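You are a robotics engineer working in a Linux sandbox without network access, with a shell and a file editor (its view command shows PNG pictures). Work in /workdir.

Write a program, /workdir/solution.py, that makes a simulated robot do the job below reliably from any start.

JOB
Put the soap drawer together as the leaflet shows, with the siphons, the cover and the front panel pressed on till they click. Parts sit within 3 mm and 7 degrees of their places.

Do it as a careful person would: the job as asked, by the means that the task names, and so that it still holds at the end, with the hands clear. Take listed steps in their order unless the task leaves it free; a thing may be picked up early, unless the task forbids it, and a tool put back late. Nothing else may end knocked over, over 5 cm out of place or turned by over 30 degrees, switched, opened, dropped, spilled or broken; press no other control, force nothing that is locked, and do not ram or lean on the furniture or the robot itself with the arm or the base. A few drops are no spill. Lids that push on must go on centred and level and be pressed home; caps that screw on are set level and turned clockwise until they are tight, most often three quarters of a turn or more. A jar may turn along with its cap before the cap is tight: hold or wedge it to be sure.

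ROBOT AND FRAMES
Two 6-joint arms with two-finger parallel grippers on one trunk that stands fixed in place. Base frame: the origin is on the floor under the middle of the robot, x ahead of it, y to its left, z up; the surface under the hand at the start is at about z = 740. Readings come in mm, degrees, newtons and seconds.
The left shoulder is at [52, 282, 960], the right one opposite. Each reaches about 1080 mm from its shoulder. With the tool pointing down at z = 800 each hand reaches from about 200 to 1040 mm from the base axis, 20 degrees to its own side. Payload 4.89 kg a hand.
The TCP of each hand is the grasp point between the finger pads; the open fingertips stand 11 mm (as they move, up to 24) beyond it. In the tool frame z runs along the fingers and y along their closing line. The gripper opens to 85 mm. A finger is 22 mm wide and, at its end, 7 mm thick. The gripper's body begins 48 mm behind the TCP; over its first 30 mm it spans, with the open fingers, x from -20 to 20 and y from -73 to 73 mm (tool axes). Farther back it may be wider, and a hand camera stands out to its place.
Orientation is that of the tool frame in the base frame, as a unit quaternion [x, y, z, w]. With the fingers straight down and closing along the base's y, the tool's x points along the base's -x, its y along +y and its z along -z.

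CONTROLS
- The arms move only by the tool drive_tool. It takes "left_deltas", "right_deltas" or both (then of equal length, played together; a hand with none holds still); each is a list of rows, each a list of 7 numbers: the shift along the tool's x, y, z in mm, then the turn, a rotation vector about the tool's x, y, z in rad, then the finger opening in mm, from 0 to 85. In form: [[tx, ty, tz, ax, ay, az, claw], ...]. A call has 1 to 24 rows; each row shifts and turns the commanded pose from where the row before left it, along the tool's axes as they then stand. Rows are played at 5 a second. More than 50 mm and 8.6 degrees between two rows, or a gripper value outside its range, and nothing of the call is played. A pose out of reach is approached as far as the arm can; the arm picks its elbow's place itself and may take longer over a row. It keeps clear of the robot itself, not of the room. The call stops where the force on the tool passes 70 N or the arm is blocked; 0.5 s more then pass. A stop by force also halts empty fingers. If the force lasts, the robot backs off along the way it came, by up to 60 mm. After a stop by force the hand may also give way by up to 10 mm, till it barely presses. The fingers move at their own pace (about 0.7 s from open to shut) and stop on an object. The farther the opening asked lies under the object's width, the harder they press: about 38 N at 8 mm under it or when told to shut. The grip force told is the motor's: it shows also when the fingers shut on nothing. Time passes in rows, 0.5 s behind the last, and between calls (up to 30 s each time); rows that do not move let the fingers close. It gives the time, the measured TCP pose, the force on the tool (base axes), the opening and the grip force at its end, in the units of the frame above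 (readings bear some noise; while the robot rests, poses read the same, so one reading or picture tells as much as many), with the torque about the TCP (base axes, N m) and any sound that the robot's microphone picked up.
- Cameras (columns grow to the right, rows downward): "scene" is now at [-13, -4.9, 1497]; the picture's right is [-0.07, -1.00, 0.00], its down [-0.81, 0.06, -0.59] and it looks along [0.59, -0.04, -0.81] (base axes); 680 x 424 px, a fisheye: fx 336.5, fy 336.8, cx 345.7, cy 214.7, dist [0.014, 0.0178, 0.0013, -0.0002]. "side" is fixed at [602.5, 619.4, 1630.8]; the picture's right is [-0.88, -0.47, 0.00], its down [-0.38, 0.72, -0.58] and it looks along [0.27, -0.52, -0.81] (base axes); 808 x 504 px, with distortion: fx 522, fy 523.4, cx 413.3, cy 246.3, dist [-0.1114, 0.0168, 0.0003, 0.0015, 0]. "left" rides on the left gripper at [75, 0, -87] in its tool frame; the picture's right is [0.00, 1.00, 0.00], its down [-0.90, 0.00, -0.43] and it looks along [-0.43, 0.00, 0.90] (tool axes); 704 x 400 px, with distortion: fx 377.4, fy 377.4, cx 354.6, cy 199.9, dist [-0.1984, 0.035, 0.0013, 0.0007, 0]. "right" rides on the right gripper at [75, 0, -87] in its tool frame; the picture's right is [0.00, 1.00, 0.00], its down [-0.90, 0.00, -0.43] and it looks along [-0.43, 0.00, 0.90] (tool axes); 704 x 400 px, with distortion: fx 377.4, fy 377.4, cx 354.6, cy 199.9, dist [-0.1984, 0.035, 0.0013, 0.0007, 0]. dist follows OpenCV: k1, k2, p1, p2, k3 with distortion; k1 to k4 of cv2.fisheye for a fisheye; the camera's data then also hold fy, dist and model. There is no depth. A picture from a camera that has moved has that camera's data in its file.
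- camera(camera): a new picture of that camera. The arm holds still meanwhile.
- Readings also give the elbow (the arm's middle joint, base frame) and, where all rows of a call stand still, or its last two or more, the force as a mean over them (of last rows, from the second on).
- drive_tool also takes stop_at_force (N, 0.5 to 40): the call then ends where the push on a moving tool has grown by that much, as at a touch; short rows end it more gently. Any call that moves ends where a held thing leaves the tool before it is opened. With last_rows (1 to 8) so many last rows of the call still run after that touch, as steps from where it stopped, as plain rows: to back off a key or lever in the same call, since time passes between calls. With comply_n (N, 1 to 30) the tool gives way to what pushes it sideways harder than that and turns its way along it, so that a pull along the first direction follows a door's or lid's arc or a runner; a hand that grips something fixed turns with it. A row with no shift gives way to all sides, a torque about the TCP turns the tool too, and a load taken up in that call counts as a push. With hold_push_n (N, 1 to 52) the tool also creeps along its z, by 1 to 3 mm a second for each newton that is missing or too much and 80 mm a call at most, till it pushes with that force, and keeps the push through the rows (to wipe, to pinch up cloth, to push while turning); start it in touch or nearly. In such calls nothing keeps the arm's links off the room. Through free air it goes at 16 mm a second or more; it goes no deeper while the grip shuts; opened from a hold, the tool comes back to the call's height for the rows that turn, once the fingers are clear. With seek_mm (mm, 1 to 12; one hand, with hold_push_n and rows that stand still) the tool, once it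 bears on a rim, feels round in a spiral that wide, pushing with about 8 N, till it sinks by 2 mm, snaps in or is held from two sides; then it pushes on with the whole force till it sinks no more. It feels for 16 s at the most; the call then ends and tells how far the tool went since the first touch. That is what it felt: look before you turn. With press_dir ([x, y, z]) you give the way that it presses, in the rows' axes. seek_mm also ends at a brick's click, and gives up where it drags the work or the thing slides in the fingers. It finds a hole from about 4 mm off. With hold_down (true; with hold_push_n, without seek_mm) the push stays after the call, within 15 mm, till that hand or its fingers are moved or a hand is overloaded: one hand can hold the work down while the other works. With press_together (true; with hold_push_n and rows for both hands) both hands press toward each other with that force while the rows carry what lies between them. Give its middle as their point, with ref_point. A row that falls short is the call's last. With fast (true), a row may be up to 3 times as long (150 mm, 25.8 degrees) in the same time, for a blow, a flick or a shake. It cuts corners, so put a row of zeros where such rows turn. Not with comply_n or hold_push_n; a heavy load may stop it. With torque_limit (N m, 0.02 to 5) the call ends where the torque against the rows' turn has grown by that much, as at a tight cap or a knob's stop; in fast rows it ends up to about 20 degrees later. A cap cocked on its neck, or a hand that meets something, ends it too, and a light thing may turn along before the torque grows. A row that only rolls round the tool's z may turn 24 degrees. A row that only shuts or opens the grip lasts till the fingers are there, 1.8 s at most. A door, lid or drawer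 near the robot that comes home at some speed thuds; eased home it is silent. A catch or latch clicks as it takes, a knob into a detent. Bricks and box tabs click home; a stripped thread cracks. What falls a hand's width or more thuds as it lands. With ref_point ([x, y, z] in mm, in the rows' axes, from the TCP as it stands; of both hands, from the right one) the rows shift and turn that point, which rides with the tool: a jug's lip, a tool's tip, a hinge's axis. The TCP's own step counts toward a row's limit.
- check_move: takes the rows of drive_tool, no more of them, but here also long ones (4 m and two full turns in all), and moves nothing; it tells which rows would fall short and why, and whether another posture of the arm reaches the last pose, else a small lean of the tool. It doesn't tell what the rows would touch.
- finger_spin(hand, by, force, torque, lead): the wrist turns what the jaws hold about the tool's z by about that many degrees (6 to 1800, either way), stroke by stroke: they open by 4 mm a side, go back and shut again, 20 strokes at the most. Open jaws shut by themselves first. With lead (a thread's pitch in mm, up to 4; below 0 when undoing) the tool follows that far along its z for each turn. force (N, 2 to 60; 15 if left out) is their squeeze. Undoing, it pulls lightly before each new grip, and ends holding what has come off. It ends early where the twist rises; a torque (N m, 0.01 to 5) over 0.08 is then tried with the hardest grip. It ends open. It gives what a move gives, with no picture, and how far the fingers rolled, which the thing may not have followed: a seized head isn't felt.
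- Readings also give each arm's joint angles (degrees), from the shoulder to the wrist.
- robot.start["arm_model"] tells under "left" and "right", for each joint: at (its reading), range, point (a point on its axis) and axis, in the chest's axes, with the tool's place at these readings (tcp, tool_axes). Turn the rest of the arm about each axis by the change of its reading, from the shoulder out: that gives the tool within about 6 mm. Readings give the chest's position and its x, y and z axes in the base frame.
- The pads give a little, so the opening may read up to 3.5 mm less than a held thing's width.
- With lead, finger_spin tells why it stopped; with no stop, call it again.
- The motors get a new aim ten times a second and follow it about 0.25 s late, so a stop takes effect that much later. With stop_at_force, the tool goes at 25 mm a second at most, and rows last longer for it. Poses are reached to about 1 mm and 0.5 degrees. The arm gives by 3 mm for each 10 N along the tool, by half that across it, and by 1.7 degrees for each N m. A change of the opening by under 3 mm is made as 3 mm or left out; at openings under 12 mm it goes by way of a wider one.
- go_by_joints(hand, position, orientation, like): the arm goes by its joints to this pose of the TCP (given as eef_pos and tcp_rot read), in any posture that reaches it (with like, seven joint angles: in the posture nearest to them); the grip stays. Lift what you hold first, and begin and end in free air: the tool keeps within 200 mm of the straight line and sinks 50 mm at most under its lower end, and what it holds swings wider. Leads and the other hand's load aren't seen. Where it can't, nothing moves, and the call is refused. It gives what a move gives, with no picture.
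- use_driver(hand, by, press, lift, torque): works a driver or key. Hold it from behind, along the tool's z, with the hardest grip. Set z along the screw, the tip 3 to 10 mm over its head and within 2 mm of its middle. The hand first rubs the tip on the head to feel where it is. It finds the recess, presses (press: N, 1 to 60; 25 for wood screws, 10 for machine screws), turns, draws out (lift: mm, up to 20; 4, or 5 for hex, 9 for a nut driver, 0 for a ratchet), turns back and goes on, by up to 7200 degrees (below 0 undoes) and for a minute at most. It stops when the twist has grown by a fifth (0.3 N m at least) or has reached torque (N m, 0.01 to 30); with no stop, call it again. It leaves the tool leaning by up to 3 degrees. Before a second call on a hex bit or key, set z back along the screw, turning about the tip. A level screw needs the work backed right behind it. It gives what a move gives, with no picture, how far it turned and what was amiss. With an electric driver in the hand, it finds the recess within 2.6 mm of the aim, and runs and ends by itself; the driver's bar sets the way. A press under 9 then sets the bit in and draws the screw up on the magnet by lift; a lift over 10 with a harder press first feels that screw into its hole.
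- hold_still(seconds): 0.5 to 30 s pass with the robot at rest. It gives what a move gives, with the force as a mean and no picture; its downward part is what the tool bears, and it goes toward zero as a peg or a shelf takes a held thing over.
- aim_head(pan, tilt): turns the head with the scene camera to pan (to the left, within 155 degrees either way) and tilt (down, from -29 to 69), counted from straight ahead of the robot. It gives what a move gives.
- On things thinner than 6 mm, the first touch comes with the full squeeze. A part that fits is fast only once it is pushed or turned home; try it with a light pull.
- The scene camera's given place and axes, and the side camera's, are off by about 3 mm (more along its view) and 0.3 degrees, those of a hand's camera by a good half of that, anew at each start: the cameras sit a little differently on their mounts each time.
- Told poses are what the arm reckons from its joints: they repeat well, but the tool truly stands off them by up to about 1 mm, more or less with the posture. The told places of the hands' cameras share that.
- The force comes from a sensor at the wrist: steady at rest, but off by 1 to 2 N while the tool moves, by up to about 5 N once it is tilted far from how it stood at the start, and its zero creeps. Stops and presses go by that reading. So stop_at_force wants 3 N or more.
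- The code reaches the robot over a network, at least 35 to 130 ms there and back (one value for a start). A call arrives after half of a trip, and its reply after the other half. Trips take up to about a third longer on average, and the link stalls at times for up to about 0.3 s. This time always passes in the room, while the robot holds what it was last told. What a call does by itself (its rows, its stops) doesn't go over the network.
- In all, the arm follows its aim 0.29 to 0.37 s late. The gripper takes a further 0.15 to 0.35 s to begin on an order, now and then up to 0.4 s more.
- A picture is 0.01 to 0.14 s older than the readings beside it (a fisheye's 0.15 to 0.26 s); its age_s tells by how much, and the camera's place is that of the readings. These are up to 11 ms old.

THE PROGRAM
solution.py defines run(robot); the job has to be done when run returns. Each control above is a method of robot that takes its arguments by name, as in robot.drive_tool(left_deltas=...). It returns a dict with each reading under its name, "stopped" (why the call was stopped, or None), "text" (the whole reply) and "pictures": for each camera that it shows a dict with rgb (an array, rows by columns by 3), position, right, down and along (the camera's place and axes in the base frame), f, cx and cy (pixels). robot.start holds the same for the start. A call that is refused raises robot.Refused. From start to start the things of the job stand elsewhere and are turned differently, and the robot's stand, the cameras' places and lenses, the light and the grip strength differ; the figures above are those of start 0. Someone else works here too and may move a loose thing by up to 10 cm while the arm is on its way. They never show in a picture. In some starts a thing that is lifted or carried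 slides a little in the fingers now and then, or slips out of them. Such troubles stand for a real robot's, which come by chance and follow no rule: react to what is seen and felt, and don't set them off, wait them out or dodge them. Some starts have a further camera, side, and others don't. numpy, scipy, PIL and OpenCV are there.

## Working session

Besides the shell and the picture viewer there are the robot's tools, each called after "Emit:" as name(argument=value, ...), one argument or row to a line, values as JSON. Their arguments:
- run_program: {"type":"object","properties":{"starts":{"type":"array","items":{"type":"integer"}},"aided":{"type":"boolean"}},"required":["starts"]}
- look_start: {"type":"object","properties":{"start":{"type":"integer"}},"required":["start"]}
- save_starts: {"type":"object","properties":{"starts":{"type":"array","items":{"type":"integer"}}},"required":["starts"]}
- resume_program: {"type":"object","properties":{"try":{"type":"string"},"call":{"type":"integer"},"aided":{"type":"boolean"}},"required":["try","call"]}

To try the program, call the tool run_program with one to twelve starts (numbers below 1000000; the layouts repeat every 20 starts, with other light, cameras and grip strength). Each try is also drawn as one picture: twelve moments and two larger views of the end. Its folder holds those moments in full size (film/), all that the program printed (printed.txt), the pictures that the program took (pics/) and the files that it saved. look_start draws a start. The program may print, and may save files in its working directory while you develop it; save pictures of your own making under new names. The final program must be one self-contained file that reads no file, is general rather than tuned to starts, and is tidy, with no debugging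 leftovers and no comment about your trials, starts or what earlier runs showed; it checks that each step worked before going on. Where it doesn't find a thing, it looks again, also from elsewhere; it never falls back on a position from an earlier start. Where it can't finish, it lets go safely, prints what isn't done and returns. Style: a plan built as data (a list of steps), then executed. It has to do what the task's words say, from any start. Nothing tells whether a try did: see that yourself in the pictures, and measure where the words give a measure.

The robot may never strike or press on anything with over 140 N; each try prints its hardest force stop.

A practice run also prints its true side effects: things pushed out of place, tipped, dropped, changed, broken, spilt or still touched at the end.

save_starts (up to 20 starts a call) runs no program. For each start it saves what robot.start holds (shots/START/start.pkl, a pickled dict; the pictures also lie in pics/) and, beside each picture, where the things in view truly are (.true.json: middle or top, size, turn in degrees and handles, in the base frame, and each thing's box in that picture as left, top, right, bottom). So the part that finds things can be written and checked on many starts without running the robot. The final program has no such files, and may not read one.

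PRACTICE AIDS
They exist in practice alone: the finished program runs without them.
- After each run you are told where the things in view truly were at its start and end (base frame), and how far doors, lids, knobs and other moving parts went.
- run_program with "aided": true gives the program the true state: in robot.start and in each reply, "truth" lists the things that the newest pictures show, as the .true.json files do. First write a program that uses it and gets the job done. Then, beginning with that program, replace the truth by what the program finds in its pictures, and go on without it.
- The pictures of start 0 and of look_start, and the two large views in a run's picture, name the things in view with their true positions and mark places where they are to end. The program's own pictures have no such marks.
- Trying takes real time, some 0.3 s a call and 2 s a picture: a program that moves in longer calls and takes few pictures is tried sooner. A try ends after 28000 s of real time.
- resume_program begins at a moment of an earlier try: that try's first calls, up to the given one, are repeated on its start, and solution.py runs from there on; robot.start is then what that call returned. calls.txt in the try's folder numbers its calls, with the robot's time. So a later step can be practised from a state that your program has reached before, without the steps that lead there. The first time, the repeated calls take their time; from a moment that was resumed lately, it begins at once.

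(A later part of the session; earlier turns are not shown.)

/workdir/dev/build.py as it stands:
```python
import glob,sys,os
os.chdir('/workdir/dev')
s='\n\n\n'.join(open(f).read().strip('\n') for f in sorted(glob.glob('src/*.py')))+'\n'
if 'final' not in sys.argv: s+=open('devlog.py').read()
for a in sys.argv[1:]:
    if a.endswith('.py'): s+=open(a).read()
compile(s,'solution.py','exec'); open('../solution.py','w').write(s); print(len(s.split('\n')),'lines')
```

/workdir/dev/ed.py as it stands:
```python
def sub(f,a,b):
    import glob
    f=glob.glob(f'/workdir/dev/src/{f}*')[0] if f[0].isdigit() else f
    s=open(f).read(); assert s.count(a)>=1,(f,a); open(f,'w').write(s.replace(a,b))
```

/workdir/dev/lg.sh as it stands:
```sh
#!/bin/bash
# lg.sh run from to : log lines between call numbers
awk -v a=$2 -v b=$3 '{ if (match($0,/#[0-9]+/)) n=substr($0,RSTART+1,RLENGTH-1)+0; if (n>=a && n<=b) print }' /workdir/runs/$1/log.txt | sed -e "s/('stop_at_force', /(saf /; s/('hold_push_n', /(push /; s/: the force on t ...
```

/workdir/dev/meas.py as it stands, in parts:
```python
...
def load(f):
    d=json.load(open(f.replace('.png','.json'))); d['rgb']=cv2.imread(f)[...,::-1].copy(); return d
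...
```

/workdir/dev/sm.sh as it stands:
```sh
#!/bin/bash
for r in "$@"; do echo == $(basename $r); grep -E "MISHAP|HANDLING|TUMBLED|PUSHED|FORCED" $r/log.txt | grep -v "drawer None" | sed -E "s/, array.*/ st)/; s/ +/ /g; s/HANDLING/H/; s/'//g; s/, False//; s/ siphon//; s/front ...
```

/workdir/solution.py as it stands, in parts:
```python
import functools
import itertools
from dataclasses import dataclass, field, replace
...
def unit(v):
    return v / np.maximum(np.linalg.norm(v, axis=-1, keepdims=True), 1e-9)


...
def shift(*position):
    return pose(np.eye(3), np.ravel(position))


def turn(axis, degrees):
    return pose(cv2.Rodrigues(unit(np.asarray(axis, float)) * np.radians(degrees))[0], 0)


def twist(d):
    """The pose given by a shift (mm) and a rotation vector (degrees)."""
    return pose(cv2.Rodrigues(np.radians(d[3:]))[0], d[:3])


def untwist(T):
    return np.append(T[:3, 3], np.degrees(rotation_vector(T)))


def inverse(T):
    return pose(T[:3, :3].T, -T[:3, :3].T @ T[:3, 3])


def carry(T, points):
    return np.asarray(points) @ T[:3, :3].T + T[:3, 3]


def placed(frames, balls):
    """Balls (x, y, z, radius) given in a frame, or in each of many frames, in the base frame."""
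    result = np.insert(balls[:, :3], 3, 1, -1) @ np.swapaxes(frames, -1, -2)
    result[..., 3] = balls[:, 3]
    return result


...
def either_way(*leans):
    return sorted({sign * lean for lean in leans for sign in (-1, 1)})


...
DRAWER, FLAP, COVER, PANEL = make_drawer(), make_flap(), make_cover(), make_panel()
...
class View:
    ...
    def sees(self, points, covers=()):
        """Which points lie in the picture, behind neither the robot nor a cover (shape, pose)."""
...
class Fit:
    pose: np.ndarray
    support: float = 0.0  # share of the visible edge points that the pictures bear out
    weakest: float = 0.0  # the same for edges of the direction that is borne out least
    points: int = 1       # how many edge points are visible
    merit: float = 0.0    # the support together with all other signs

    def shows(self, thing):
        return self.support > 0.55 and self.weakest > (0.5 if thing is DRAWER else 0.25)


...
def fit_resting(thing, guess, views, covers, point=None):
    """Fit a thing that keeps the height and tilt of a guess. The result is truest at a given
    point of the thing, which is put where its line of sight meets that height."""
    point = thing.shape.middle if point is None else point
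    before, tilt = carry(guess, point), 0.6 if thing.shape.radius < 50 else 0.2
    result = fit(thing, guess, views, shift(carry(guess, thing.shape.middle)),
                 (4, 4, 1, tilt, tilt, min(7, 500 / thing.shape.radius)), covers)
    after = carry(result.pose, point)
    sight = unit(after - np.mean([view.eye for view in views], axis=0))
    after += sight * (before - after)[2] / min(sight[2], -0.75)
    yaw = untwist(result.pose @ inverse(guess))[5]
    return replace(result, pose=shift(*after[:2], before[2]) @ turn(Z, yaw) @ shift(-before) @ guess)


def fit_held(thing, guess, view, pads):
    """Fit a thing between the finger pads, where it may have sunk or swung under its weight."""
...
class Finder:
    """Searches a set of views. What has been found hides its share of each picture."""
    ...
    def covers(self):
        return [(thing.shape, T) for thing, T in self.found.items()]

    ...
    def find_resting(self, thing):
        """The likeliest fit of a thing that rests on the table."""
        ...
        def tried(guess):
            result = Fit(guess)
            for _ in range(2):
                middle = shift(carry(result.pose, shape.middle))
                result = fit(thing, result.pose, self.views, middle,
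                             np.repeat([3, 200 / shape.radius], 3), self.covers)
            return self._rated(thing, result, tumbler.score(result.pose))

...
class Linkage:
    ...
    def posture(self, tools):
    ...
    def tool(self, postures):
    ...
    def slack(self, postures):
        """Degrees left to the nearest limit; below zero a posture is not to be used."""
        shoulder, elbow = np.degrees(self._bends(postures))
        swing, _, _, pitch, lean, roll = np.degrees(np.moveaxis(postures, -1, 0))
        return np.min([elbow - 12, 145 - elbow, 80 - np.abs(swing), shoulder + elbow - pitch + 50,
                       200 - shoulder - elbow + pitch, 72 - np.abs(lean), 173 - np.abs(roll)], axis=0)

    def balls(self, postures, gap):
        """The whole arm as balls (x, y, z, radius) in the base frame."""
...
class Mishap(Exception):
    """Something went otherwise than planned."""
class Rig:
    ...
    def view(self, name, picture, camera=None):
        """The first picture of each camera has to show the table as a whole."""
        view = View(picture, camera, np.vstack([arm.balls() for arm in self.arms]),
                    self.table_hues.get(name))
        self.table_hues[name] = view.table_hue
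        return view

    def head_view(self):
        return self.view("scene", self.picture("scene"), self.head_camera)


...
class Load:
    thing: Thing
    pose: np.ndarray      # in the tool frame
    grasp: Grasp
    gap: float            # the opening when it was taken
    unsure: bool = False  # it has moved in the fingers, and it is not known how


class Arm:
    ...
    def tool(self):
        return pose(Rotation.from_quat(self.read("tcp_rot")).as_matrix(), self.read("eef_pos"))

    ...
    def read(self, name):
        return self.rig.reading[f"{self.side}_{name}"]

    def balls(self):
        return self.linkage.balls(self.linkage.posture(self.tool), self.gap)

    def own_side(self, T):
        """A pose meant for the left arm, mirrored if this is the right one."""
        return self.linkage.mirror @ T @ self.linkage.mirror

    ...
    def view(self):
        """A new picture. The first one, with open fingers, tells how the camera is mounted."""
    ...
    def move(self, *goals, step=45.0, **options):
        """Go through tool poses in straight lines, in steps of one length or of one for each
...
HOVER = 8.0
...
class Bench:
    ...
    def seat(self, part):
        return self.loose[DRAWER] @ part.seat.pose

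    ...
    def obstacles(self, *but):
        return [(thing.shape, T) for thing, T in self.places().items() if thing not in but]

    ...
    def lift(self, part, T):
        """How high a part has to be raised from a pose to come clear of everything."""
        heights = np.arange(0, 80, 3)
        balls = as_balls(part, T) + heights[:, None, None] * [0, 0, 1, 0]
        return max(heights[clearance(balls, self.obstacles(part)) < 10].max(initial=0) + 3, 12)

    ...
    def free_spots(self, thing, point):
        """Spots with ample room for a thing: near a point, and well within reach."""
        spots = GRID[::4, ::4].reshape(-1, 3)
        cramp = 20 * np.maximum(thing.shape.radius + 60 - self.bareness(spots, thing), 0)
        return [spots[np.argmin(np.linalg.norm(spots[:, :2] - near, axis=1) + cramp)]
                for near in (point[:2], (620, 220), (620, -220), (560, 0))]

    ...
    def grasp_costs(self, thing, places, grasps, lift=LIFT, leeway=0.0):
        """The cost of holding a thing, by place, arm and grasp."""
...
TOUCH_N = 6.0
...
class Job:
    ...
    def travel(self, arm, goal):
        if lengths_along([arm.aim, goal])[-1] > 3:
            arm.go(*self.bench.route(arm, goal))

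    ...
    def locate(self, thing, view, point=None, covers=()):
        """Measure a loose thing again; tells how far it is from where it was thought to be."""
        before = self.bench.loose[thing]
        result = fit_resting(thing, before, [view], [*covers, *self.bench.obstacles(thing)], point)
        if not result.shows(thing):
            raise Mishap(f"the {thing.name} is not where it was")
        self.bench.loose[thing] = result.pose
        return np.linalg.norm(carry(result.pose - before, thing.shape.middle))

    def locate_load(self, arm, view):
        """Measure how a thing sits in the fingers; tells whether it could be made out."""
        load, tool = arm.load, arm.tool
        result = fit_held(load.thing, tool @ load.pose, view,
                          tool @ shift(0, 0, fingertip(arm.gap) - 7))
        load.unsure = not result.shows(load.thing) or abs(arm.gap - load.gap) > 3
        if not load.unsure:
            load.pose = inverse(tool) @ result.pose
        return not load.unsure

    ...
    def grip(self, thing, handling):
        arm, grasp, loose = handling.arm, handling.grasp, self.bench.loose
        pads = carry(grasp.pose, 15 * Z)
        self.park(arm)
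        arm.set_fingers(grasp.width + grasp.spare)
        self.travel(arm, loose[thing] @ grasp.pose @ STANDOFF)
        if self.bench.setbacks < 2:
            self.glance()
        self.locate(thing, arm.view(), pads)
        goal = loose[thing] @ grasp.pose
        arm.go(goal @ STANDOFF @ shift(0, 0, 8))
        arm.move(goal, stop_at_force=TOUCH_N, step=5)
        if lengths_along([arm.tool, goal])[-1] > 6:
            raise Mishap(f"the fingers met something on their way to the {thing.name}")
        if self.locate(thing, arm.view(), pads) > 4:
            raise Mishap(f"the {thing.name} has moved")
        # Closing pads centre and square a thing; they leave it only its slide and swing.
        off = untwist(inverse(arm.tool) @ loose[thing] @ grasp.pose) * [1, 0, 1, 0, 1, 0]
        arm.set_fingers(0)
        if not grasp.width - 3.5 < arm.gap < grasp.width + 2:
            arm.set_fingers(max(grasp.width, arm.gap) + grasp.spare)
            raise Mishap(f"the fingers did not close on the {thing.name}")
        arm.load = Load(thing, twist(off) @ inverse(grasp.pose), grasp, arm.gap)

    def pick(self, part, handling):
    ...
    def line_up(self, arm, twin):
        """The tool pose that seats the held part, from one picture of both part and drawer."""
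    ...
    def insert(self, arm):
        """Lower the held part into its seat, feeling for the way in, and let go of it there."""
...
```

```bash
cd /workdir/dev; r=$(ls ../runs | grep -E '^020.*63$'); echo $r; ./lg.sh $r 220 236 170 | tail -30; ./sm.sh ../runs/$r | cut -c1-260; cat sf.py sx.py | head -60
```

```text
020_start63
 #220 t505.2 l rows8 [775.4, 10.7, 885.0] F [-0.3, 0.4, 0.1] gap 84.7 off 0.8 
 #222 t509.9 l rows18 [759.9, 75.5, 877.9] F [0.1, -0.1, -0.2] gap 84.7 off 0.9 
 #224 t513.9 l rows15 [760.7, 31.9, 885.2] F [-0.1, 0.4, -0.1] gap 84.7 off 0.5 
 #226 t516.5 l rows8 [743.9, 6.7, 877.6] F [-0.4, 0.3, 0.0] gap 84.7 off 0.7 
 #228 t520.6 l rows15 [787.9, -16.6, 878.3] F [-0.5, 0.1, -0.3] gap 84.7 off 0.4 
 #230 t523.2 l rows8 [820.5, 31.4, 883.5] F [0.2, -0.4, -0.8] gap 84.7 off 0.2 
 TUMBLED#231 yellow siphon u0.93/0.88 [784.6 32. 764.9] tilt 0 err 2 true [785.0, 32.0, 763.0] 0
HANDLING yellow siphon ('left', 14, 12.0, 'lean 0', 'cost 2.0', False)
 #232 t533.7 l rows2 [820.5, 31.3, 883.5] F [0.1, -0.5, -0.7] gap 26.2 off 0.2 
 #233 t537.4 l rows14 [784.3, 32.0, 846.1] F [-0.3, 0.1, -0.2] gap 26.2 off 0.3 
 fit#234 yellow siphon u0.01/0.00 d [ 0.1 0.5 0. 0. -0. -0. ] at [784.7 32.5 763. ]
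MISHAP#234 the yellow siphon is not where it was
 #235 t540.2 l rows9 [784.5, 32.0, 945.5] F [0.1, 0.1, 0.0] gap 26.2 off 0.5 
 #236 t545.8 l rows24 [499.8, 399.5, 1110.3] F [-0.1, 0.2, -0.3] gap 26.2 off 0.5 
# sf.py run:call[:thing] ... : show (and redo) recorded single-view fits
import glob,sys
for f in sorted(glob.glob('/workdir/dev/src/*.py'))+['/workdir/dev/dbg.py']: exec(open(f).read())
BY={t.name:t for t in THINGS}
def rec_view(run,r):
    fs=sorted(glob.glob(f'/workdir/runs/{run}/pics/*_{r["tag"][1]}.png'))
    ev=[(np.linalg.norm(np.array(json.load(open(f.replace('.png','.json')))['position'])-r['raw']),f) for f in fs] if 'raw' in r else None
    if ev: f=[f for e,f in ev if e<0.06]; f=f[r.get('nth',0)] if len(f)>1 else f[0]
    else:
        calls=[int(l.split()[0]) for l in open(f'/workdir/runs/{run}/calls.txt') if l.strip().endswith('camera')]
        al=[f for f in sorted(glob.glob(f'/workdir/runs/{run}/pics/*.png')) if '/000_' not in f]
        assert len(al)==len(calls),(len(al),len(calls)); f=al[calls.index(r['tag'][0])]
    v=View(loadpic(f),None,r["balls"],r["hue"]); v.eye=r["eye"]; v.axes=r.get("axes",v.axes); return v
def redo(run,r,v=None):
    v=v or rec_view(run,r); cov=[(BY[n].shape,T) for n,T in r['covers'] if n]
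    return v,fit(BY[r['thing']],r['guess'],[v],r['frame'],r['doubt'],cov,r['reaches'])
if __name__=='__main__':
    ims=[]
    for a in sys.argv[1:]:
        run,n,*th=a.split(':')
        r=[r for r in pickle.load(open(f'/workdir/runs/{run}/fits.pkl','rb')) if r['tag'][0]==int(n) and (not th or th[0] in r['thing'])][-1]
        v,q=redo(run,r); im=overlay(v,[(BY[r['thing']].shape,q.pose)],sc=1.5 if BY[r['thing']].shape.radius<50 else .7,crop=(480,360))
        cv2.putText(im,f"{a} {r['support']:.2f} {q.support:.2f}",(3,14),0,.5,(0,0,255),1); ims.append(im)
    grid(ims,min(3,len(ims)))
# sx.py run n : all views of an examination with the tumbled fit, and the alignment shifts
import sys,time; A=sys.argv[1:]; sys.argv=sys.argv[:1]
__name__='x'; exec(open('sf.py').read())
ims=[]
for a in A:
    run,n=a.split(':'); e=pickle.load(open(f'../runs/{run}/ex.pkl','rb'))[int(n)]
    th=BY[e['thing']]; V=[rec_view(run,r) for r in e['views']]; E=[v.eye.copy() for v in V]; fd=Finder(V,{BY[k]:T for k,T in e['found'].items()})
    q=fd.find_tumbled(th,e['point'],e['hints']); print(a,'%.2f/%.2f'%(q.support,q.weakest),carry(q.pose,th.shape.middle).round(1),'tilt %.0f'%angle_between(q.pose[:3,2],Z),*[(v.eye-x).round(1) for v,x in zip(V,E)])
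    pickle.dump((e['thing'],q.pose,e['found']),open(f'/tmp/tum_{run}_{n}.pkl','wb'))
    ims+=[overlay(v,[(th.shape,q.pose)],1,crop=(220,190)) for v in V]+[np.zeros((190,220,3),np.uint8)]*(7-len(V))
grid(ims,7)
import resource; print(resource.getrusage(0).ru_maxrss//1000,'MB')bash: ./sm.sh: Permission denied
```

```bash
cd /workdir/dev; ./lg.sh 020_start62 294 330 170 | grep -E "find|TUMB|MISH|HAND"; ./lg.sh 020_start63 236 270 170 | grep -E "find|TUMB|MISH|HAND"; export OMP_NUM_THREADS=1; python3 sf.py 020_start62:292:yellow 020_start63:234:yellow 020_start63:440:panel; ls ../runs/020_start63; grep -i -E "moved|someone" ../runs/020_start6[23]/*.txt | head -5 | cut -c1-250
```

```text
 find#307 yellow siphon u0.99/0.99 [ 957. -142.4 754.4] tilt 75 err 4 true [953.0, -142.0, 754.0] 76
 TUMBLED#322 yellow siphon u0.90/0.86 [ 953.3 -142.4 756.3] tilt 75 err 2 true [953.0, -142.0, 754.0] 76
HANDLING yellow siphon ('right', 17.6, 7.0, 'lean 60', 'cost 30.6', array([ 966.2, -300. , 748.5, -109.7, 0. , 142.7]))
 find#249 yellow siphon u0.97/0.95 [791.5 101.4 754.4] tilt 75 err 2 true [790.0, 101.0, 754.0] 76
 TUMBLED#264 yellow siphon u0.90/0.82 [790. 100.7 756.6] tilt 75 err 3 true [790.0, 101.0, 754.0] 76
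HANDLING yellow siphon ('right', 14, 12.0, 'lean 45', 'cost 9.5', array([816., 68., 740., 0., 0., 120.]))
calls.txt
ex.pkl
film
film.png
fits.pkl
log.txt
pics
printed.txt
solution.py
```

View /workdir/v/a.jpg

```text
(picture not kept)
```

```bash
cd /workdir/dev; ./lg.sh 020_start63 430 446 190; echo; ./lg.sh 020_start61 305 332 190 | grep -v "fit#.*drawer"
```

```text
 #430 t996.6 l rows6 [498.9, 399.6, 1110.8] F [-0.3, 0.2, -0.1] gap 84.4 off 1.0 
 #431 t998.5 r rows2 [499.5, -399.8, 1109.7] F [-0.5, 1.0, 0.1] gap 35.3 off 0.3 
 #432 t1003.0 r rows18 [678.1, -318.5, 855.9] F [-1.4, 0.4, 1.4] gap 35.3 off 0.2 
 bare front panel 0.02
 fit#434 front panel u0.99/0.95 d [ 0.1 1.3 -1.6 0.1 0. 0.1] at [ 623. -284.7 813.4]
 #435 t1004.5 r rows2 [674.0, -314.6, 850.2] F [-1.0, 1.3, 1.7] gap 35.3 off 0.3 
 #436 t1007.5 r rows10 (saf 6.0) [648.6, -299.4, 820.7] F [-0.4, 0.4, 1.1] gap 35.3 off 0.3 
 fit#437 front panel u0.97/0.94 d [ 0.2 0.4 -1.4 0.3 -0.1 -0.1] at [ 623.6 -284.6 813.6]
 #438 t1009.4 r rows2 [648.6, -299.5, 820.7] F [-0.9, 1.0, 1.8] gap 23.6 off 0.1 
 #439 t1011.0 r rows4 (saf 12.0) [648.6, -299.6, 833.0] F [-0.5, 1.1, 1.7] gap 23.6 off 0.3 
 fit#440 front panel u0.22/0.07 d [ 0. -0.8 4.5 -0.4 0.7 -0.2] at [ 623.3 -285.9 823.1]
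 fit#440 front panel u0.75/0.19 d [-11.3 0.2 13.4 0.1 0.2 -0. ] at [ 633.6 -290.6 814. ]
MISHAP#440 the front panel has shifted in the fingers
 #441 t1012.8 r rows4 (saf 12.0) [648.3, -299.6, 844.1] F [-0.9, 1.0, -0.3] gap 23.6 off 0.6 
 #442 t1015.6 r rows9 [652.9, -283.7, 852.1] F [0.3, 1.5, -0.8] gap 23.6 off 0.5 
 fit#443 front panel u0.11/0.11 d [ 0. 0.1 2.7 0. 0.8 -0.1] at [ 624.2 -283.7 844. ]
 fit#443 front panel u0.35/0.06 d [ 4.2 -0. 22. 0.1 0.4 -0. ] at [ 619.9 -283.8 824.6]
 #444 t1017.4 r rows22 (saf 3.5) [652.7, -284.1, 841.5] F [0.3, 1.4, 0.4] gap 23.6 off 19.7 stopped in row 5 (right hand)
 let_go front panel in drawer [265. -58.1 95.9 -90.1 0.4 -0.2]
 #445 t1019.2 r rows2 [652.7, -284.1, 841.4] F [0.2, 1.3, 0.2] gap 36.1 off 0.1 
 #446 t1021.1 r rows6 [687.5, -283.8, 877.2] F [-0.4, 1.3, 0.5] gap 36.1 off 0.7 

 #306 t657.5 r rows15 [718.7, -212.8, 911.5] F [0.5, -0.5, 0.3] gap 85.3 off 0.7 
 #308 t661.5 r rows15 [694.3, -170.0, 911.0] F [0.3, -0.8, 0.8] gap 85.3 off 0.4 
 #310 t664.4 r rows10 [763.0, -181.7, 917.9] F [0.2, 0.6, 0.1] gap 85.3 off 0.6 
 #312 t667.3 r rows10 [718.7, -127.9, 910.6] F [-0.3, -0.8, 1.1] gap 85.3 off 0.6 
 #314 t671.2 r rows15 [768.4, -128.2, 910.2] F [-0.6, 0.1, 1.3] gap 85.3 off 0.8 
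 TUMBLED#315 cover u0.83/0.78 [ 742.4 -171.5 753.9] tilt 1 err 3 true [742.0, -171.0, 751.0] 0
HANDLING cover ('right', 14, 12.0, 'lean 0', 'cost 0.9', False)
 #316 t689.0 r rows2 [768.3, -128.2, 910.4] F [-0.7, -0.1, 1.4] gap 25.6 off 0.5 
 #317 t694.6 r rows24 [748.8, -162.8, 843.0] F [-0.1, -0.5, 1.0] gap 25.6 off 0.7 
 #318 t696.9 r rows8 [742.5, -171.3, 824.8] F [-0.2, -0.1, 1.1] gap 25.6 off 0.2 
 fit#320 cover u0.89/0.85 d [ 0.1 0.1 3.2 0.2 -0.3 0.1] at [ 742.5 -171.3 754.7]
 #321 t698.4 r rows2 [743.7, -170.3, 817.6] F [0.0, -0.6, 0.9] gap 25.6 off 0.6 
 #322 t701.1 r rows10 (saf 6.0) [744.1, -170.1, 774.4] F [-0.2, -0.2, 1.1] gap 25.6 off 0.6 
 fit#323 cover u0.87/0.84 d [-1.4 -1. 3. 0. -0.3 -0.2] at [ 742.2 -171.2 754.5]
 #324 t702.9 r rows2 [744.0, -170.1, 774.5] F [-0.2, -0.4, 1.1] gap 14.0 off 0.4 
 #325 t704.4 r rows4 (saf 12.0) [744.0, -170.2, 786.7] F [-0.3, -0.2, 0.6] gap 14.0 off 0.3 
 fit#326 cover u0.57/0.38 d [ 0.6 0.2 -0.6 -0.8 -0.2 -0.6] at [ 743.6 -170.5 764.4]
 fit#326 cover u0.80/0.75 d [ 2. -0.2 -3.1 0. -0. -0.2] at [ 742.9 -171.8 766.9]
 #327 t708.2 r rows13 [716.3, -35.0, 834.8] F [-0.1, -0.6, 0.7] gap 14.0 off 0.4 
 fit#329 cover u0.74/0.64 d [ 0. -0. -0. 0.1 0. 0.1] at [715.5 -36.9 815. ]
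 fit#329 cover u0.74/0.65 d [ 0.2 -0. -0.1 0.1 -0.3 0.1] at [715.4 -36.9 815. ]
 line_up goal [716.9 -33.9 820.6] tool [716.3 -35. 834.8] aim [716.6 -35.1 834.7]
 #330 t709.8 r rows2 [716.4, -34.2, 831.5] F [-0.2, -0.8, 0.9] gap 14.0 off 0.5 
 #331 t712.3 r rows12 (saf 6.0) [717.6, -33.2, 825.0] F [-0.2, -0.6, 2.9] gap 14.0 off 10.4 stopped in row 10 (right hand)
 #332 t713.6 r rows3 [717.4, -33.2, 833.9] F [-0.3, -0.3, 0.6] gap 14.0 off 0.7 
```

```bash
cd /workdir/dev; ./lg.sh 020_start61 329 372 150 | grep -E "saf|goal|MISH|let_go|drawer" | head -50; export OMP_NUM_THREADS=1; python3 sf.py 020_start61:326:cover 020_start61:329:cover 020_start61:329:drawer
```

```text
 fit#329 drawer u0.90/0.87 d [-0.4 -0.1 3. -0. -0.3 -0.1] at [768.4 -35.7 770.5]
 line_up goal [716.9 -33.9 820.6] tool [716.3 -35. 834.8] aim [716.6 -35.1 834.7]
 #331 t712.3 r rows12 (saf 6.0) [717.6, -33.2, 825.0] F [-0.2, -0.6, 2.9] gap 14.0 off 10.4 stopped in row 10 (right hand)
 fit#333 drawer u0.91/0.89 d [ 0.9 0.6 3. -0. -0.4 0.1] at [769.9 -33.7 770.5]
 line_up goal [718.3 -32. 820.6] tool [717.4 -33.2 833.9] aim [717.5 -33.2 834.4]
 #335 t717.5 r rows12 (saf 6.0) [717.1, -33.4, 825.2] F [-0.3, -0.3, 2.6] gap 14.0 off 10.6 stopped in row 9 (right hand)
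 fit#337 drawer u0.87/0.84 d [-0.6 -1.6 3.2 -0.1 -0.3 -0. ] at [769.9 -33.9 770.7]
 line_up goal [718.4 -32. 820.6] tool [717.1 -33.4 834.1] aim [717.1 -33.4 834.5]
 #339 t721.8 r rows12 (saf 6.0) [719.3, -30.4, 829.8] F [-0.2, -0.2, 2.0] gap 14.0 off 15.2 stopped in row 5 (right hand)
 fit#341 drawer u0.86/0.83 d [-0.5 -1.5 2.9 0. -0.3 -0. ] at [770. -34. 770.4]
 line_up goal [718.5 -32.2 820.5] tool [719.4 -30.4 834.7] aim [719.3 -30.4 834.6]
 #343 t726.9 r rows12 (saf 6.0) [717.6, -31.2, 824.9] F [-0.5, -0.8, 3.1] gap 14.0 off 10.4 stopped in row 10 (right hand)
 fit#345 drawer u0.88/0.85 d [-1. 0.8 2.7 -0. -0.4 -0.1] at [769.7 -31.9 770.2]
 line_up goal [718.1 -30.1 820.6] tool [717.2 -31.6 833.9] aim [717.5 -31.3 834.3]
 #347 t731.8 r rows12 (saf 6.0) [719.5, -31.1, 825.2] F [-0.2, -0.4, 1.8] gap 14.0 off 10.6 stopped in row 8 (right hand)
 fit#349 drawer u0.89/0.86 d [ 1.7 -1.1 3. 0. -0.3 0.2] at [771.8 -31.8 770.5]
 line_up goal [720.4 -30.1 820.5] tool [719.3 -31.3 834.5] aim [719.4 -31.2 834.5]
 #351 t737.0 r rows12 (saf 6.0) [718.5, -30.8, 825.0] F [-0.4, -1.2, 2.7] gap 14.0 off 10.5 stopped in row 10 (right hand)
 fit#353 drawer u0.88/0.85 d [-1.8 -0.9 3. 0. -0.3 -0. ] at [770.7 -31.4 770.5]
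 line_up goal [719.2 -29.6 820.5] tool [718.1 -30.9 834.1] aim [718.4 -30.8 834.4]
 #355 t741.3 r rows12 (saf 6.0) [721.9, -28.6, 829.9] F [-0.5, -0.6, 1.3] gap 14.0 off 15.4 stopped in row 5 (right hand)
 fit#357 drawer u0.91/0.89 d [-0.6 -1.3 2.7 -0. -0.3 0. ] at [770.7 -31.4 770.2]
 line_up goal [719.1 -29.7 820.5] tool [721.1 -28.6 833.8] aim [721.7 -28.6 834.3]
 #359 t745.4 r rows12 (saf 6.0) [718.6, -27.8, 829.8] F [-0.3, -0.6, 1.4] gap 14.0 off 15.3 stopped in row 5 (right hand)
 fit#361 drawer u0.87/0.85 d [-0.4 -1.3 3.1 -0.1 -0.3 -0.1] at [770.7 -31.4 770.6]
 line_up goal [719.3 -29.6 820.5] tool [718.6 -27.4 834.7] aim [718.6 -27.7 834.6]
 #363 t750.4 r rows12 (saf 6.0) [719.3, -31.9, 825.3] F [0.0, -0.2, 2.1] gap 14.0 off 10.8 stopped in row 9 (right hand)
MISHAP#364 the cover does not go in
 #365 t753.2 r rows4 (saf 12.0) [719.4, -31.9, 846.3] F [0.0, -0.5, 0.0] gap 14.0 off 0.1 
 #368 t759.8 r rows17 (saf 3.5) [610.2, -155.6, 774.6] F [-0.2, -0.3, 1.4] gap 14.0 off 10.5 stopped in row 6 (right hand)
 let_go cover in drawer [ 83.8 189.9 3.5 0.2 0.1 119.7]
```

View /workdir/v/a.jpg

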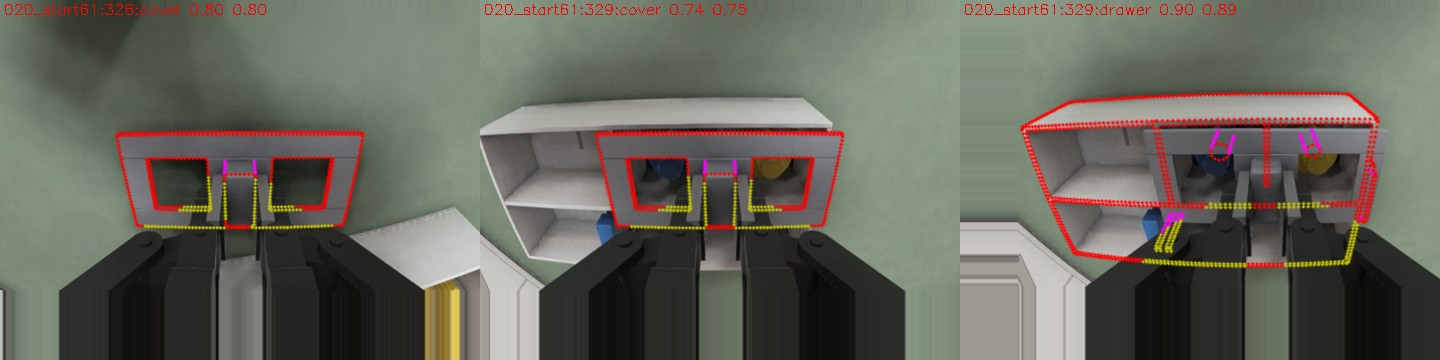

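```bash
cd /workdir/dev; cat > t_bias.py <<'E'
import pickle,glob,numpy as np,os,sys
out=[]
for r in sorted(glob.glob('../runs/01[2-9]*')+glob.glob('../runs/02*')):
    if not os.path.exists(r+'/fits.pkl'): continue
    R=pickle.load(open(r+'/fits.pkl','rb'))
    for side in('left','right'):
        row={}
        for th in('drawer','cover','front panel','blue siphon','flap'):
            d=[(x['pose']-x['guess'])[2,3] for x in R if x['thing']==th and x['tag'][1]==side and x['support']>.7 and tuple(x['doubt'][:3])==(4,4,1) and x['eye'][2]<1050 and abs(x['guess'][2,2]-1)<.01]
            row[th]=np.median(d) if d else np.nan
        if np.isfinite(row['drawer']): out.append((os.path.basename(r),side,*row.values()))
A=np.array([o[2:] for o in out]); print(len(A),'mean',np.nanmean(A,0).round(2),'sd',np.nanstd(A,0).round(2))
for k in range(1,5):
    m=np.isfinite(A[:,k]); print(k,m.sum(),np.polyfit(A[m,0],A[m,k],1).round(2),np.corrcoef(A[m,0],A[m,k])[0,1].round(2))
for o in sorted(out,key=lambda o:-abs(o[2]))[:12]: print(o[:2],np.round(o[2:],1))
E
python3 t_bias.py; grep "finger pads" ../runs/020_start61/log.txt
```

```text
54 mean [ 1.13  1.82  0.22 -0.33 -0.37] sd [1.12 1.05 0.96 0.64 1.05]
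1 27 [0.8 0.9] 0.92
2 32 [ 0.78 -0.68] 0.95
3 34 [ 0.54 -1.01] 0.92
4 33 [ 0.72 -1.43] 0.64
('020_start61', 'right') [2.7 3.1 1.2 nan 2.8]
('018_start48', 'left') [ 2.6  nan  nan -0.4  0.4]
('017_start104', 'left') [ 2.6  nan  nan  0.2 -0. ]
('020_start52', 'right') [2.3 3.2 1.3 0.5 1.6]
('017_start102', 'left') [ 2.2  nan  nan  0.2 -0.3]
('019_start51', 'right') [2.2 2.9 1.4 0.5 1.2]
('019_start54', 'left') [ 2.2  nan  1.   0.1 -0.1]
('017_start101', 'right') [2.2 2.7 0.5 nan nan]
('017_start105', 'left') [2.1 2.7 0.7 0.3 0. ]
('019_start54', 'right') [2.1 2.5 0.9 nan nan]
('017_start102', 'right') [2.1 2.7 0.9 0.1 nan]
('012_start40', 'right') [2.  1.  0.8 nan nan]
    fit#6 finger pads u0.76/0.48 d [ 1.7  1.6  0.8 -0.  -0.   0. ] at [ 639.6  171.2 1129.5]
    fit#11 finger pads u0.78/0.56 d [-2.   0.8  5.3 -0.   0.   0. ] at [ 642.7 -169.4 1123.8]
```

```bash
cd /workdir/dev; cp -r src /tmp/src_021pre; cat > /tmp/e.py <<'E'
import sys; sys.path.insert(0,'/workdir/dev')
from ed import sub
sub('30','''    merit: float = 0.0    # the support together with all other signs
''','''    merit: float = 0.0    # the support together with all other signs
    bias: tuple = (0.0, 0.0, 0.0)  # from where a thing rests to where the camera makes it seem
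''')
sub('30','''    after = carry(result.pose, point)
    sight = unit(after - np.mean([view.eye for view in views], axis=0))
    after += sight * (before - after)[2] / min(sight[2], -0.75)
    yaw = untwist(result.pose @ inverse(guess))[5]
    return replace(result, pose=shift(*after[:2], before[2]) @ turn(Z, yaw) @ shift(-before) @ guess)
''','''    seeming = carry(result.pose, point)
    sight = unit(seeming - np.mean([view.eye for view in views], axis=0))
    after = seeming + sight * (before - seeming)[2] / min(sight[2], -0.75)
    after[2] = before[2]
    yaw = untwist(result.pose @ inverse(guess))[5]
    return replace(result, pose=shift(after) @ turn(Z, yaw) @ shift(-before) @ guess,
                   bias=tuple(seeming - after))
''')
sub('60','''    gap: float            # the opening when it was taken
''','''    gap: float            # the opening when it was taken
    bias: np.ndarray      # from where it is to where the hand's camera makes it seem
''')
sub('80','''        """Measure a loose thing again; tells how far it is from where it was thought to be."""
        before = self.bench.loose[thing]
        result = fit_resting(thing, before, [view], [*covers, *self.bench.obstacles(thing)], point)
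        if not result.shows(thing):
            raise Mishap(f"the {thing.name} is not where it was")
        self.bench.loose[thing] = result.pose
        return np.linalg.norm(carry(result.pose - before, thing.shape.middle))
''','''        """Measure a loose thing again, where it is thought to be."""
        before = self.bench.loose[thing]
        result = fit_resting(thing, before, [view], [*covers, *self.bench.obstacles(thing)], point)
        if not result.shows(thing):
            raise Mishap(f"the {thing.name} is not where it was")
        self.bench.loose[thing] = result.pose
        return result
''')
sub('80','''        load, tool = arm.load, arm.tool
        result = fit_held(''','''        load, tool = arm.load, arm.tool @ shift(arm.load.bias)
        result = fit_held(''')
sub('80','''        if self.locate(thing, arm.view(), pads) > 4:
            raise''','''        before, seen = loose[thing], self.locate(thing, arm.view(), pads)
        if np.linalg.norm(carry(seen.pose - before, thing.shape.middle)) > 4:
            raise''')
sub('80','''        arm.load = Load(thing, twist(off) @ inverse(grasp.pose), grasp, arm.gap)
''','''        arm.load = Load(thing, twist(off) @ inverse(grasp.pose), grasp, arm.gap,
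                        seen.bias @ arm.tool[:3, :3])
''')
E
python3 /tmp/e.py; python3 build.py final; awk 'length>100{print FILENAME":"FNR": "$0}' src/*.py; python3 -m pyflakes ../solution.py 2>&1 | head; python3 -m pycodestyle --max-line-length=100 ../solution.py 2>&1 | head -3; head -5 src/20_models.py
```

```text
1746 lines
src/10_geometry.py:88:     return np.concatenate([function(piece) for piece in np.array_split(items, len(items) // size + 1)])
src/20_models.py:170:                         ((0, 0, 7.5), X, 32), ((53.75, 0, 7.5), X, 13.5), ((31, 22.25, 7), Y, 12.5)],
src/40_search.py:165:                 seen[within] = thing.colour != colour and view.sees(cells[within], [(thing.shape, T)])
src/40_search.py:210:                     result = fit_resting(thing, stand @ turn(Z, yaw) @ rest, self.views, self.covers)
src/40_search.py:265:         flipped = [tried(best.pose @ pivot @ turn(axis, 180) @ inverse(pivot)) for axis in (X, Y, Z)]
src/50_reach.py:59:                        200 - shoulder - elbow + pitch, 72 - np.abs(lean), 173 - np.abs(roll)], axis=0)
src/70_planner.py:103:         return np.array([shift(spot) @ turn(Z, yaw) @ rest for spot in self.free_spots(thing, T[:3, 3])
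src/70_planner.py:140:         costs = self.grasp_costs(part, self.seat(part) @ part.twins, raised, part.seat.entry + HOVER)
src/70_planner.py:151:                             for k in np.argsort(-least) if k >= usual and least[k] < least.min() + 20}
src/70_planner.py:198:         for way, length, yaw in itertools.product(range(90, 271, 30), (25, 42), either_way(0, 12, 22)):
src/70_planner.py:219:             raise Mishap(f"the {load.thing.name} does not sit in the fingers so that it can be placed")
src/70_planner.py:262:         direct = arm.linkage.tool(np.linspace(*arm.linkage.posture(np.array([arm.aim, goal])), len(s)))
src/70_planner.py:284:             return np.hstack([linkage.balls(linkage.posture(tools), arm.gap), placed(tools, carried)])
src/70_planner.py:291:             wanted = np.minimum((end_room + 0.25 * np.array([along, along[-1] - along])).min(0), room)
src/80_job.py:40:                 elsewhere = shift(min(bench.setbacks, 3) * bench.random.uniform(-20, 20, 3) * [1, 1, 0])
src/80_job.py:74:             if result.merit > 0.4 and np.linalg.norm(carry(result.pose, part.shape.middle) - point) > 50:
src/80_job.py:170:             result = Finder([view, self.rig.head_view()], {**others, part: held}).find_resting(DRAWER)
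src/80_job.py:198:             goal = shift(bench.seat(part)[:3, :2] @ np.multiply(nudge, seat.play)) @ self.line_up(arm, twin)
src/80_job.py:287:         if self.rig.clicked or not arm.move(shift(0, 0, self.bench.lift(load.thing, here)) @ arm.aim,
python3.13: No module named pyflakes
python3.13: No module named pycodestyle
# ----------------------------------------------------------------------------
# The gripper and its grasps
# ----------------------------------------------------------------------------

UPRIGHT = np.eye(4)
```

```bash
cd /workdir/dev; cat > /tmp/e.py <<'E'
import sys; sys.path.insert(0,'/workdir/dev')
from ed import sub
sub('10','import functools\n','''"""Puts the soap drawer together: flap, siphons, cover and front panel.

Each thing is found by fitting a model of its edges to the camera pictures. A planner picks the
hand and the grasp, and sets a part down to grasp it anew where one carry will not do. Parts are
lined up by the hand's camera, lowered by feel and pressed till they click. After a mishap the
table is looked over again and the step begins afresh. The plan stands at the end of the file.
"""

import functools
''')
sub('10','''    return np.concatenate([function(piece) for piece in np.array_split(items, len(items) // size + 1)])
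''','''    pieces = np.array_split(items, len(items) // size + 1)
    return np.concatenate([function(piece) for piece in pieces])
''')
sub('20','''((0, 0, 7.5), X, 32), ((53.75, 0, 7.5), X, 13.5), ((31, 22.25, 7), Y, 12.5)],''',
'''((0, 0, 7.5), X, 32), ((53.75, 0, 7.5), X, 13.5),
                        ((31, 22.25, 7), Y, 12.5)],''')
sub('40','''                seen[within] = thing.colour != colour and view.sees(cells[within], [(thing.shape, T)])
''','''                seen[within] = (thing.colour != colour
                                and view.sees(cells[within], [(thing.shape, T)]))
''')
sub('40','''                    result = fit_resting(thing, stand @ turn(Z, yaw) @ rest, self.views, self.covers)
''','''                    guess = stand @ turn(Z, yaw) @ rest
                    result = fit_resting(thing, guess, self.views, self.covers)
''')
sub('40','''        flipped = [tried(best.pose @ pivot @ turn(axis, 180) @ inverse(pivot)) for axis in (X, Y, Z)]
''','''        flipped = [tried(best.pose @ pivot @ turn(axis, 180) @ inverse(pivot))
                   for axis in (X, Y, Z)]
''')
sub('50','''        return np.min([elbow - 12, 145 - elbow, 80 - np.abs(swing), shoulder + elbow - pitch + 50,
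                       200 - shoulder - elbow + pitch, 72 - np.abs(lean), 173 - np.abs(roll)], axis=0)
''','''        wrist = shoulder + elbow - pitch
        return np.min([elbow - 12, 145 - elbow, 80 - np.abs(swing), wrist + 50, 200 - wrist,
                       72 - np.abs(lean), 173 - np.abs(roll)], axis=0)
''')
sub('70','''        return np.array([shift(spot) @ turn(Z, yaw) @ rest for spot in self.free_spots(thing, T[:3, 3])
''','''        return np.array([shift(spot) @ turn(Z, yaw) @ rest
                         for spot in self.free_spots(thing, T[:3, 3])
''')
sub('70','''        costs = self.grasp_costs(part, self.seat(part) @ part.twins, raised, part.seat.entry + HOVER)
''','''        costs = self.grasp_costs(part, self.seat(part) @ part.twins, raised,
                                 part.seat.entry + HOVER)
''')
sub('70','''                            for k in np.argsort(-least) if k >= usual and least[k] < least.min() + 20}
''','''                            for k in np.argsort(-least)
                            if k >= usual and least[k] < least.min() + 20}
''')
sub('70','''        for way, length, yaw in itertools.product(range(90, 271, 30), (25, 42), either_way(0, 12, 22)):
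''','''        pulls = itertools.product(range(90, 271, 30), (25, 42), either_way(0, 12, 22))
        for way, length, yaw in pulls:
''')
sub('70','''            raise Mishap(f"the {load.thing.name} does not sit in the fingers so that it can be placed")
''','''            raise Mishap(f"the {load.thing.name} cannot be placed as it sits in the fingers")
''')
sub('70','''        direct = arm.linkage.tool(np.linspace(*arm.linkage.posture(np.array([arm.aim, goal])), len(s)))
''','''        ends = arm.linkage.posture(np.array([arm.aim, goal]))
        direct = arm.linkage.tool(np.linspace(*ends, len(s)))
''')
sub('70','''            return np.hstack([linkage.balls(linkage.posture(tools), arm.gap), placed(tools, carried)])
''','''            return np.hstack([linkage.balls(linkage.posture(tools), arm.gap),
                              placed(tools, carried)])
''')
sub('70','''            wanted = np.minimum((end_room + 0.25 * np.array([along, along[-1] - along])).min(0), room)
''','''            from_ends = np.array([along, along[-1] - along])
            wanted = np.minimum((end_room + 0.25 * from_ends).min(0), room)
''')
sub('80','''                elsewhere = shift(min(bench.setbacks, 3) * bench.random.uniform(-20, 20, 3) * [1, 1, 0])
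                self.travel(arm, arm.own_side(elsewhere @ outlook))
''','''                aside = min(bench.setbacks, 3) * bench.random.uniform(-20, 20, 2)
                self.travel(arm, arm.own_side(shift(*aside, 0) @ outlook))
''')
sub('80','''            if result.merit > 0.4 and np.linalg.norm(carry(result.pose, part.shape.middle) - point) > 50:
''','''            off_centre = np.linalg.norm(carry(result.pose, part.shape.middle) - point)
            if result.merit > 0.4 and off_centre > 50:
''')
sub('80','''            result = Finder([view, self.rig.head_view()], {**others, part: held}).find_resting(DRAWER)
            result = fit_resting(DRAWER, result.pose, [view], covers[:1])
''','''            finder = Finder([view, self.rig.head_view()], {**others, part: held})
            result = fit_resting(DRAWER, finder.find_resting(DRAWER).pose, [view], covers[:1])
''')
sub('80','''            goal = shift(bench.seat(part)[:3, :2] @ np.multiply(nudge, seat.play)) @ self.line_up(arm, twin)
''','''            aside = bench.seat(part)[:3, :2] @ np.multiply(nudge, seat.play)
            goal = shift(aside) @ self.line_up(arm, twin)
''')
sub('80','''        if self.rig.clicked or not arm.move(shift(0, 0, self.bench.lift(load.thing, here)) @ arm.aim,
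                                            stop_at_force=2 * TOUCH_N, step=5):
''','''        clear = shift(0, 0, self.bench.lift(load.thing, here)) @ arm.aim
        if self.rig.clicked or not arm.move(clear, stop_at_force=2 * TOUCH_N, step=5):
''')
E
python3 /tmp/e.py; python3 build.py final; awk 'length>100{print FILENAME":"FNR": "$0}' src/*.py
cat > unused.py <<'E'
import ast,collections
t=ast.parse(open('/workdir/solution.py').read())
loads=collections.Counter(n.id for n in ast.walk(t) if isinstance(n,ast.Name) and isinstance(n.ctx,ast.Load))
attrs=collections.Counter(n.attr for n in ast.walk(t) if isinstance(n,ast.Attribute) and isinstance(n.ctx,ast.Load))
for n in ast.walk(t):
    if isinstance(n,(ast.FunctionDef,ast.ClassDef)) and not loads[n.name] and not attrs[n.name]: print('def',n.name)
    if isinstance(n,ast.alias) and not loads[(n.asname or n.name)]: print('import',n.name)
    if isinstance(n,ast.Attribute) and isinstance(n.ctx,ast.Store) and not attrs[n.attr]: print('attr',n.attr)
    if isinstance(n,ast.Name) and isinstance(n.ctx,ast.Store) and not loads[n.id] and not attrs[n.id] and n.id!='_': print('name',n.id,n.lineno)
    if isinstance(n,ast.FunctionDef):
        L={m.id for m in ast.walk(n) if isinstance(m,ast.Name) and isinstance(m.ctx,ast.Load)}
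        S={m.id for m in ast.walk(n) if isinstance(m,ast.Name) and isinstance(m.ctx,ast.Store)}|{a.arg for a in n.args.args}
        if S-L-{'_','self'}: print('local',n.name,S-L-{'_','self'})
E
python3 unused.py | sort | uniq -c
```

```text
1769 lines
      9 def __init__
      1 def run
```

```bash
cd /workdir; python3 dev/build.py
```

```text
1836 lines
```

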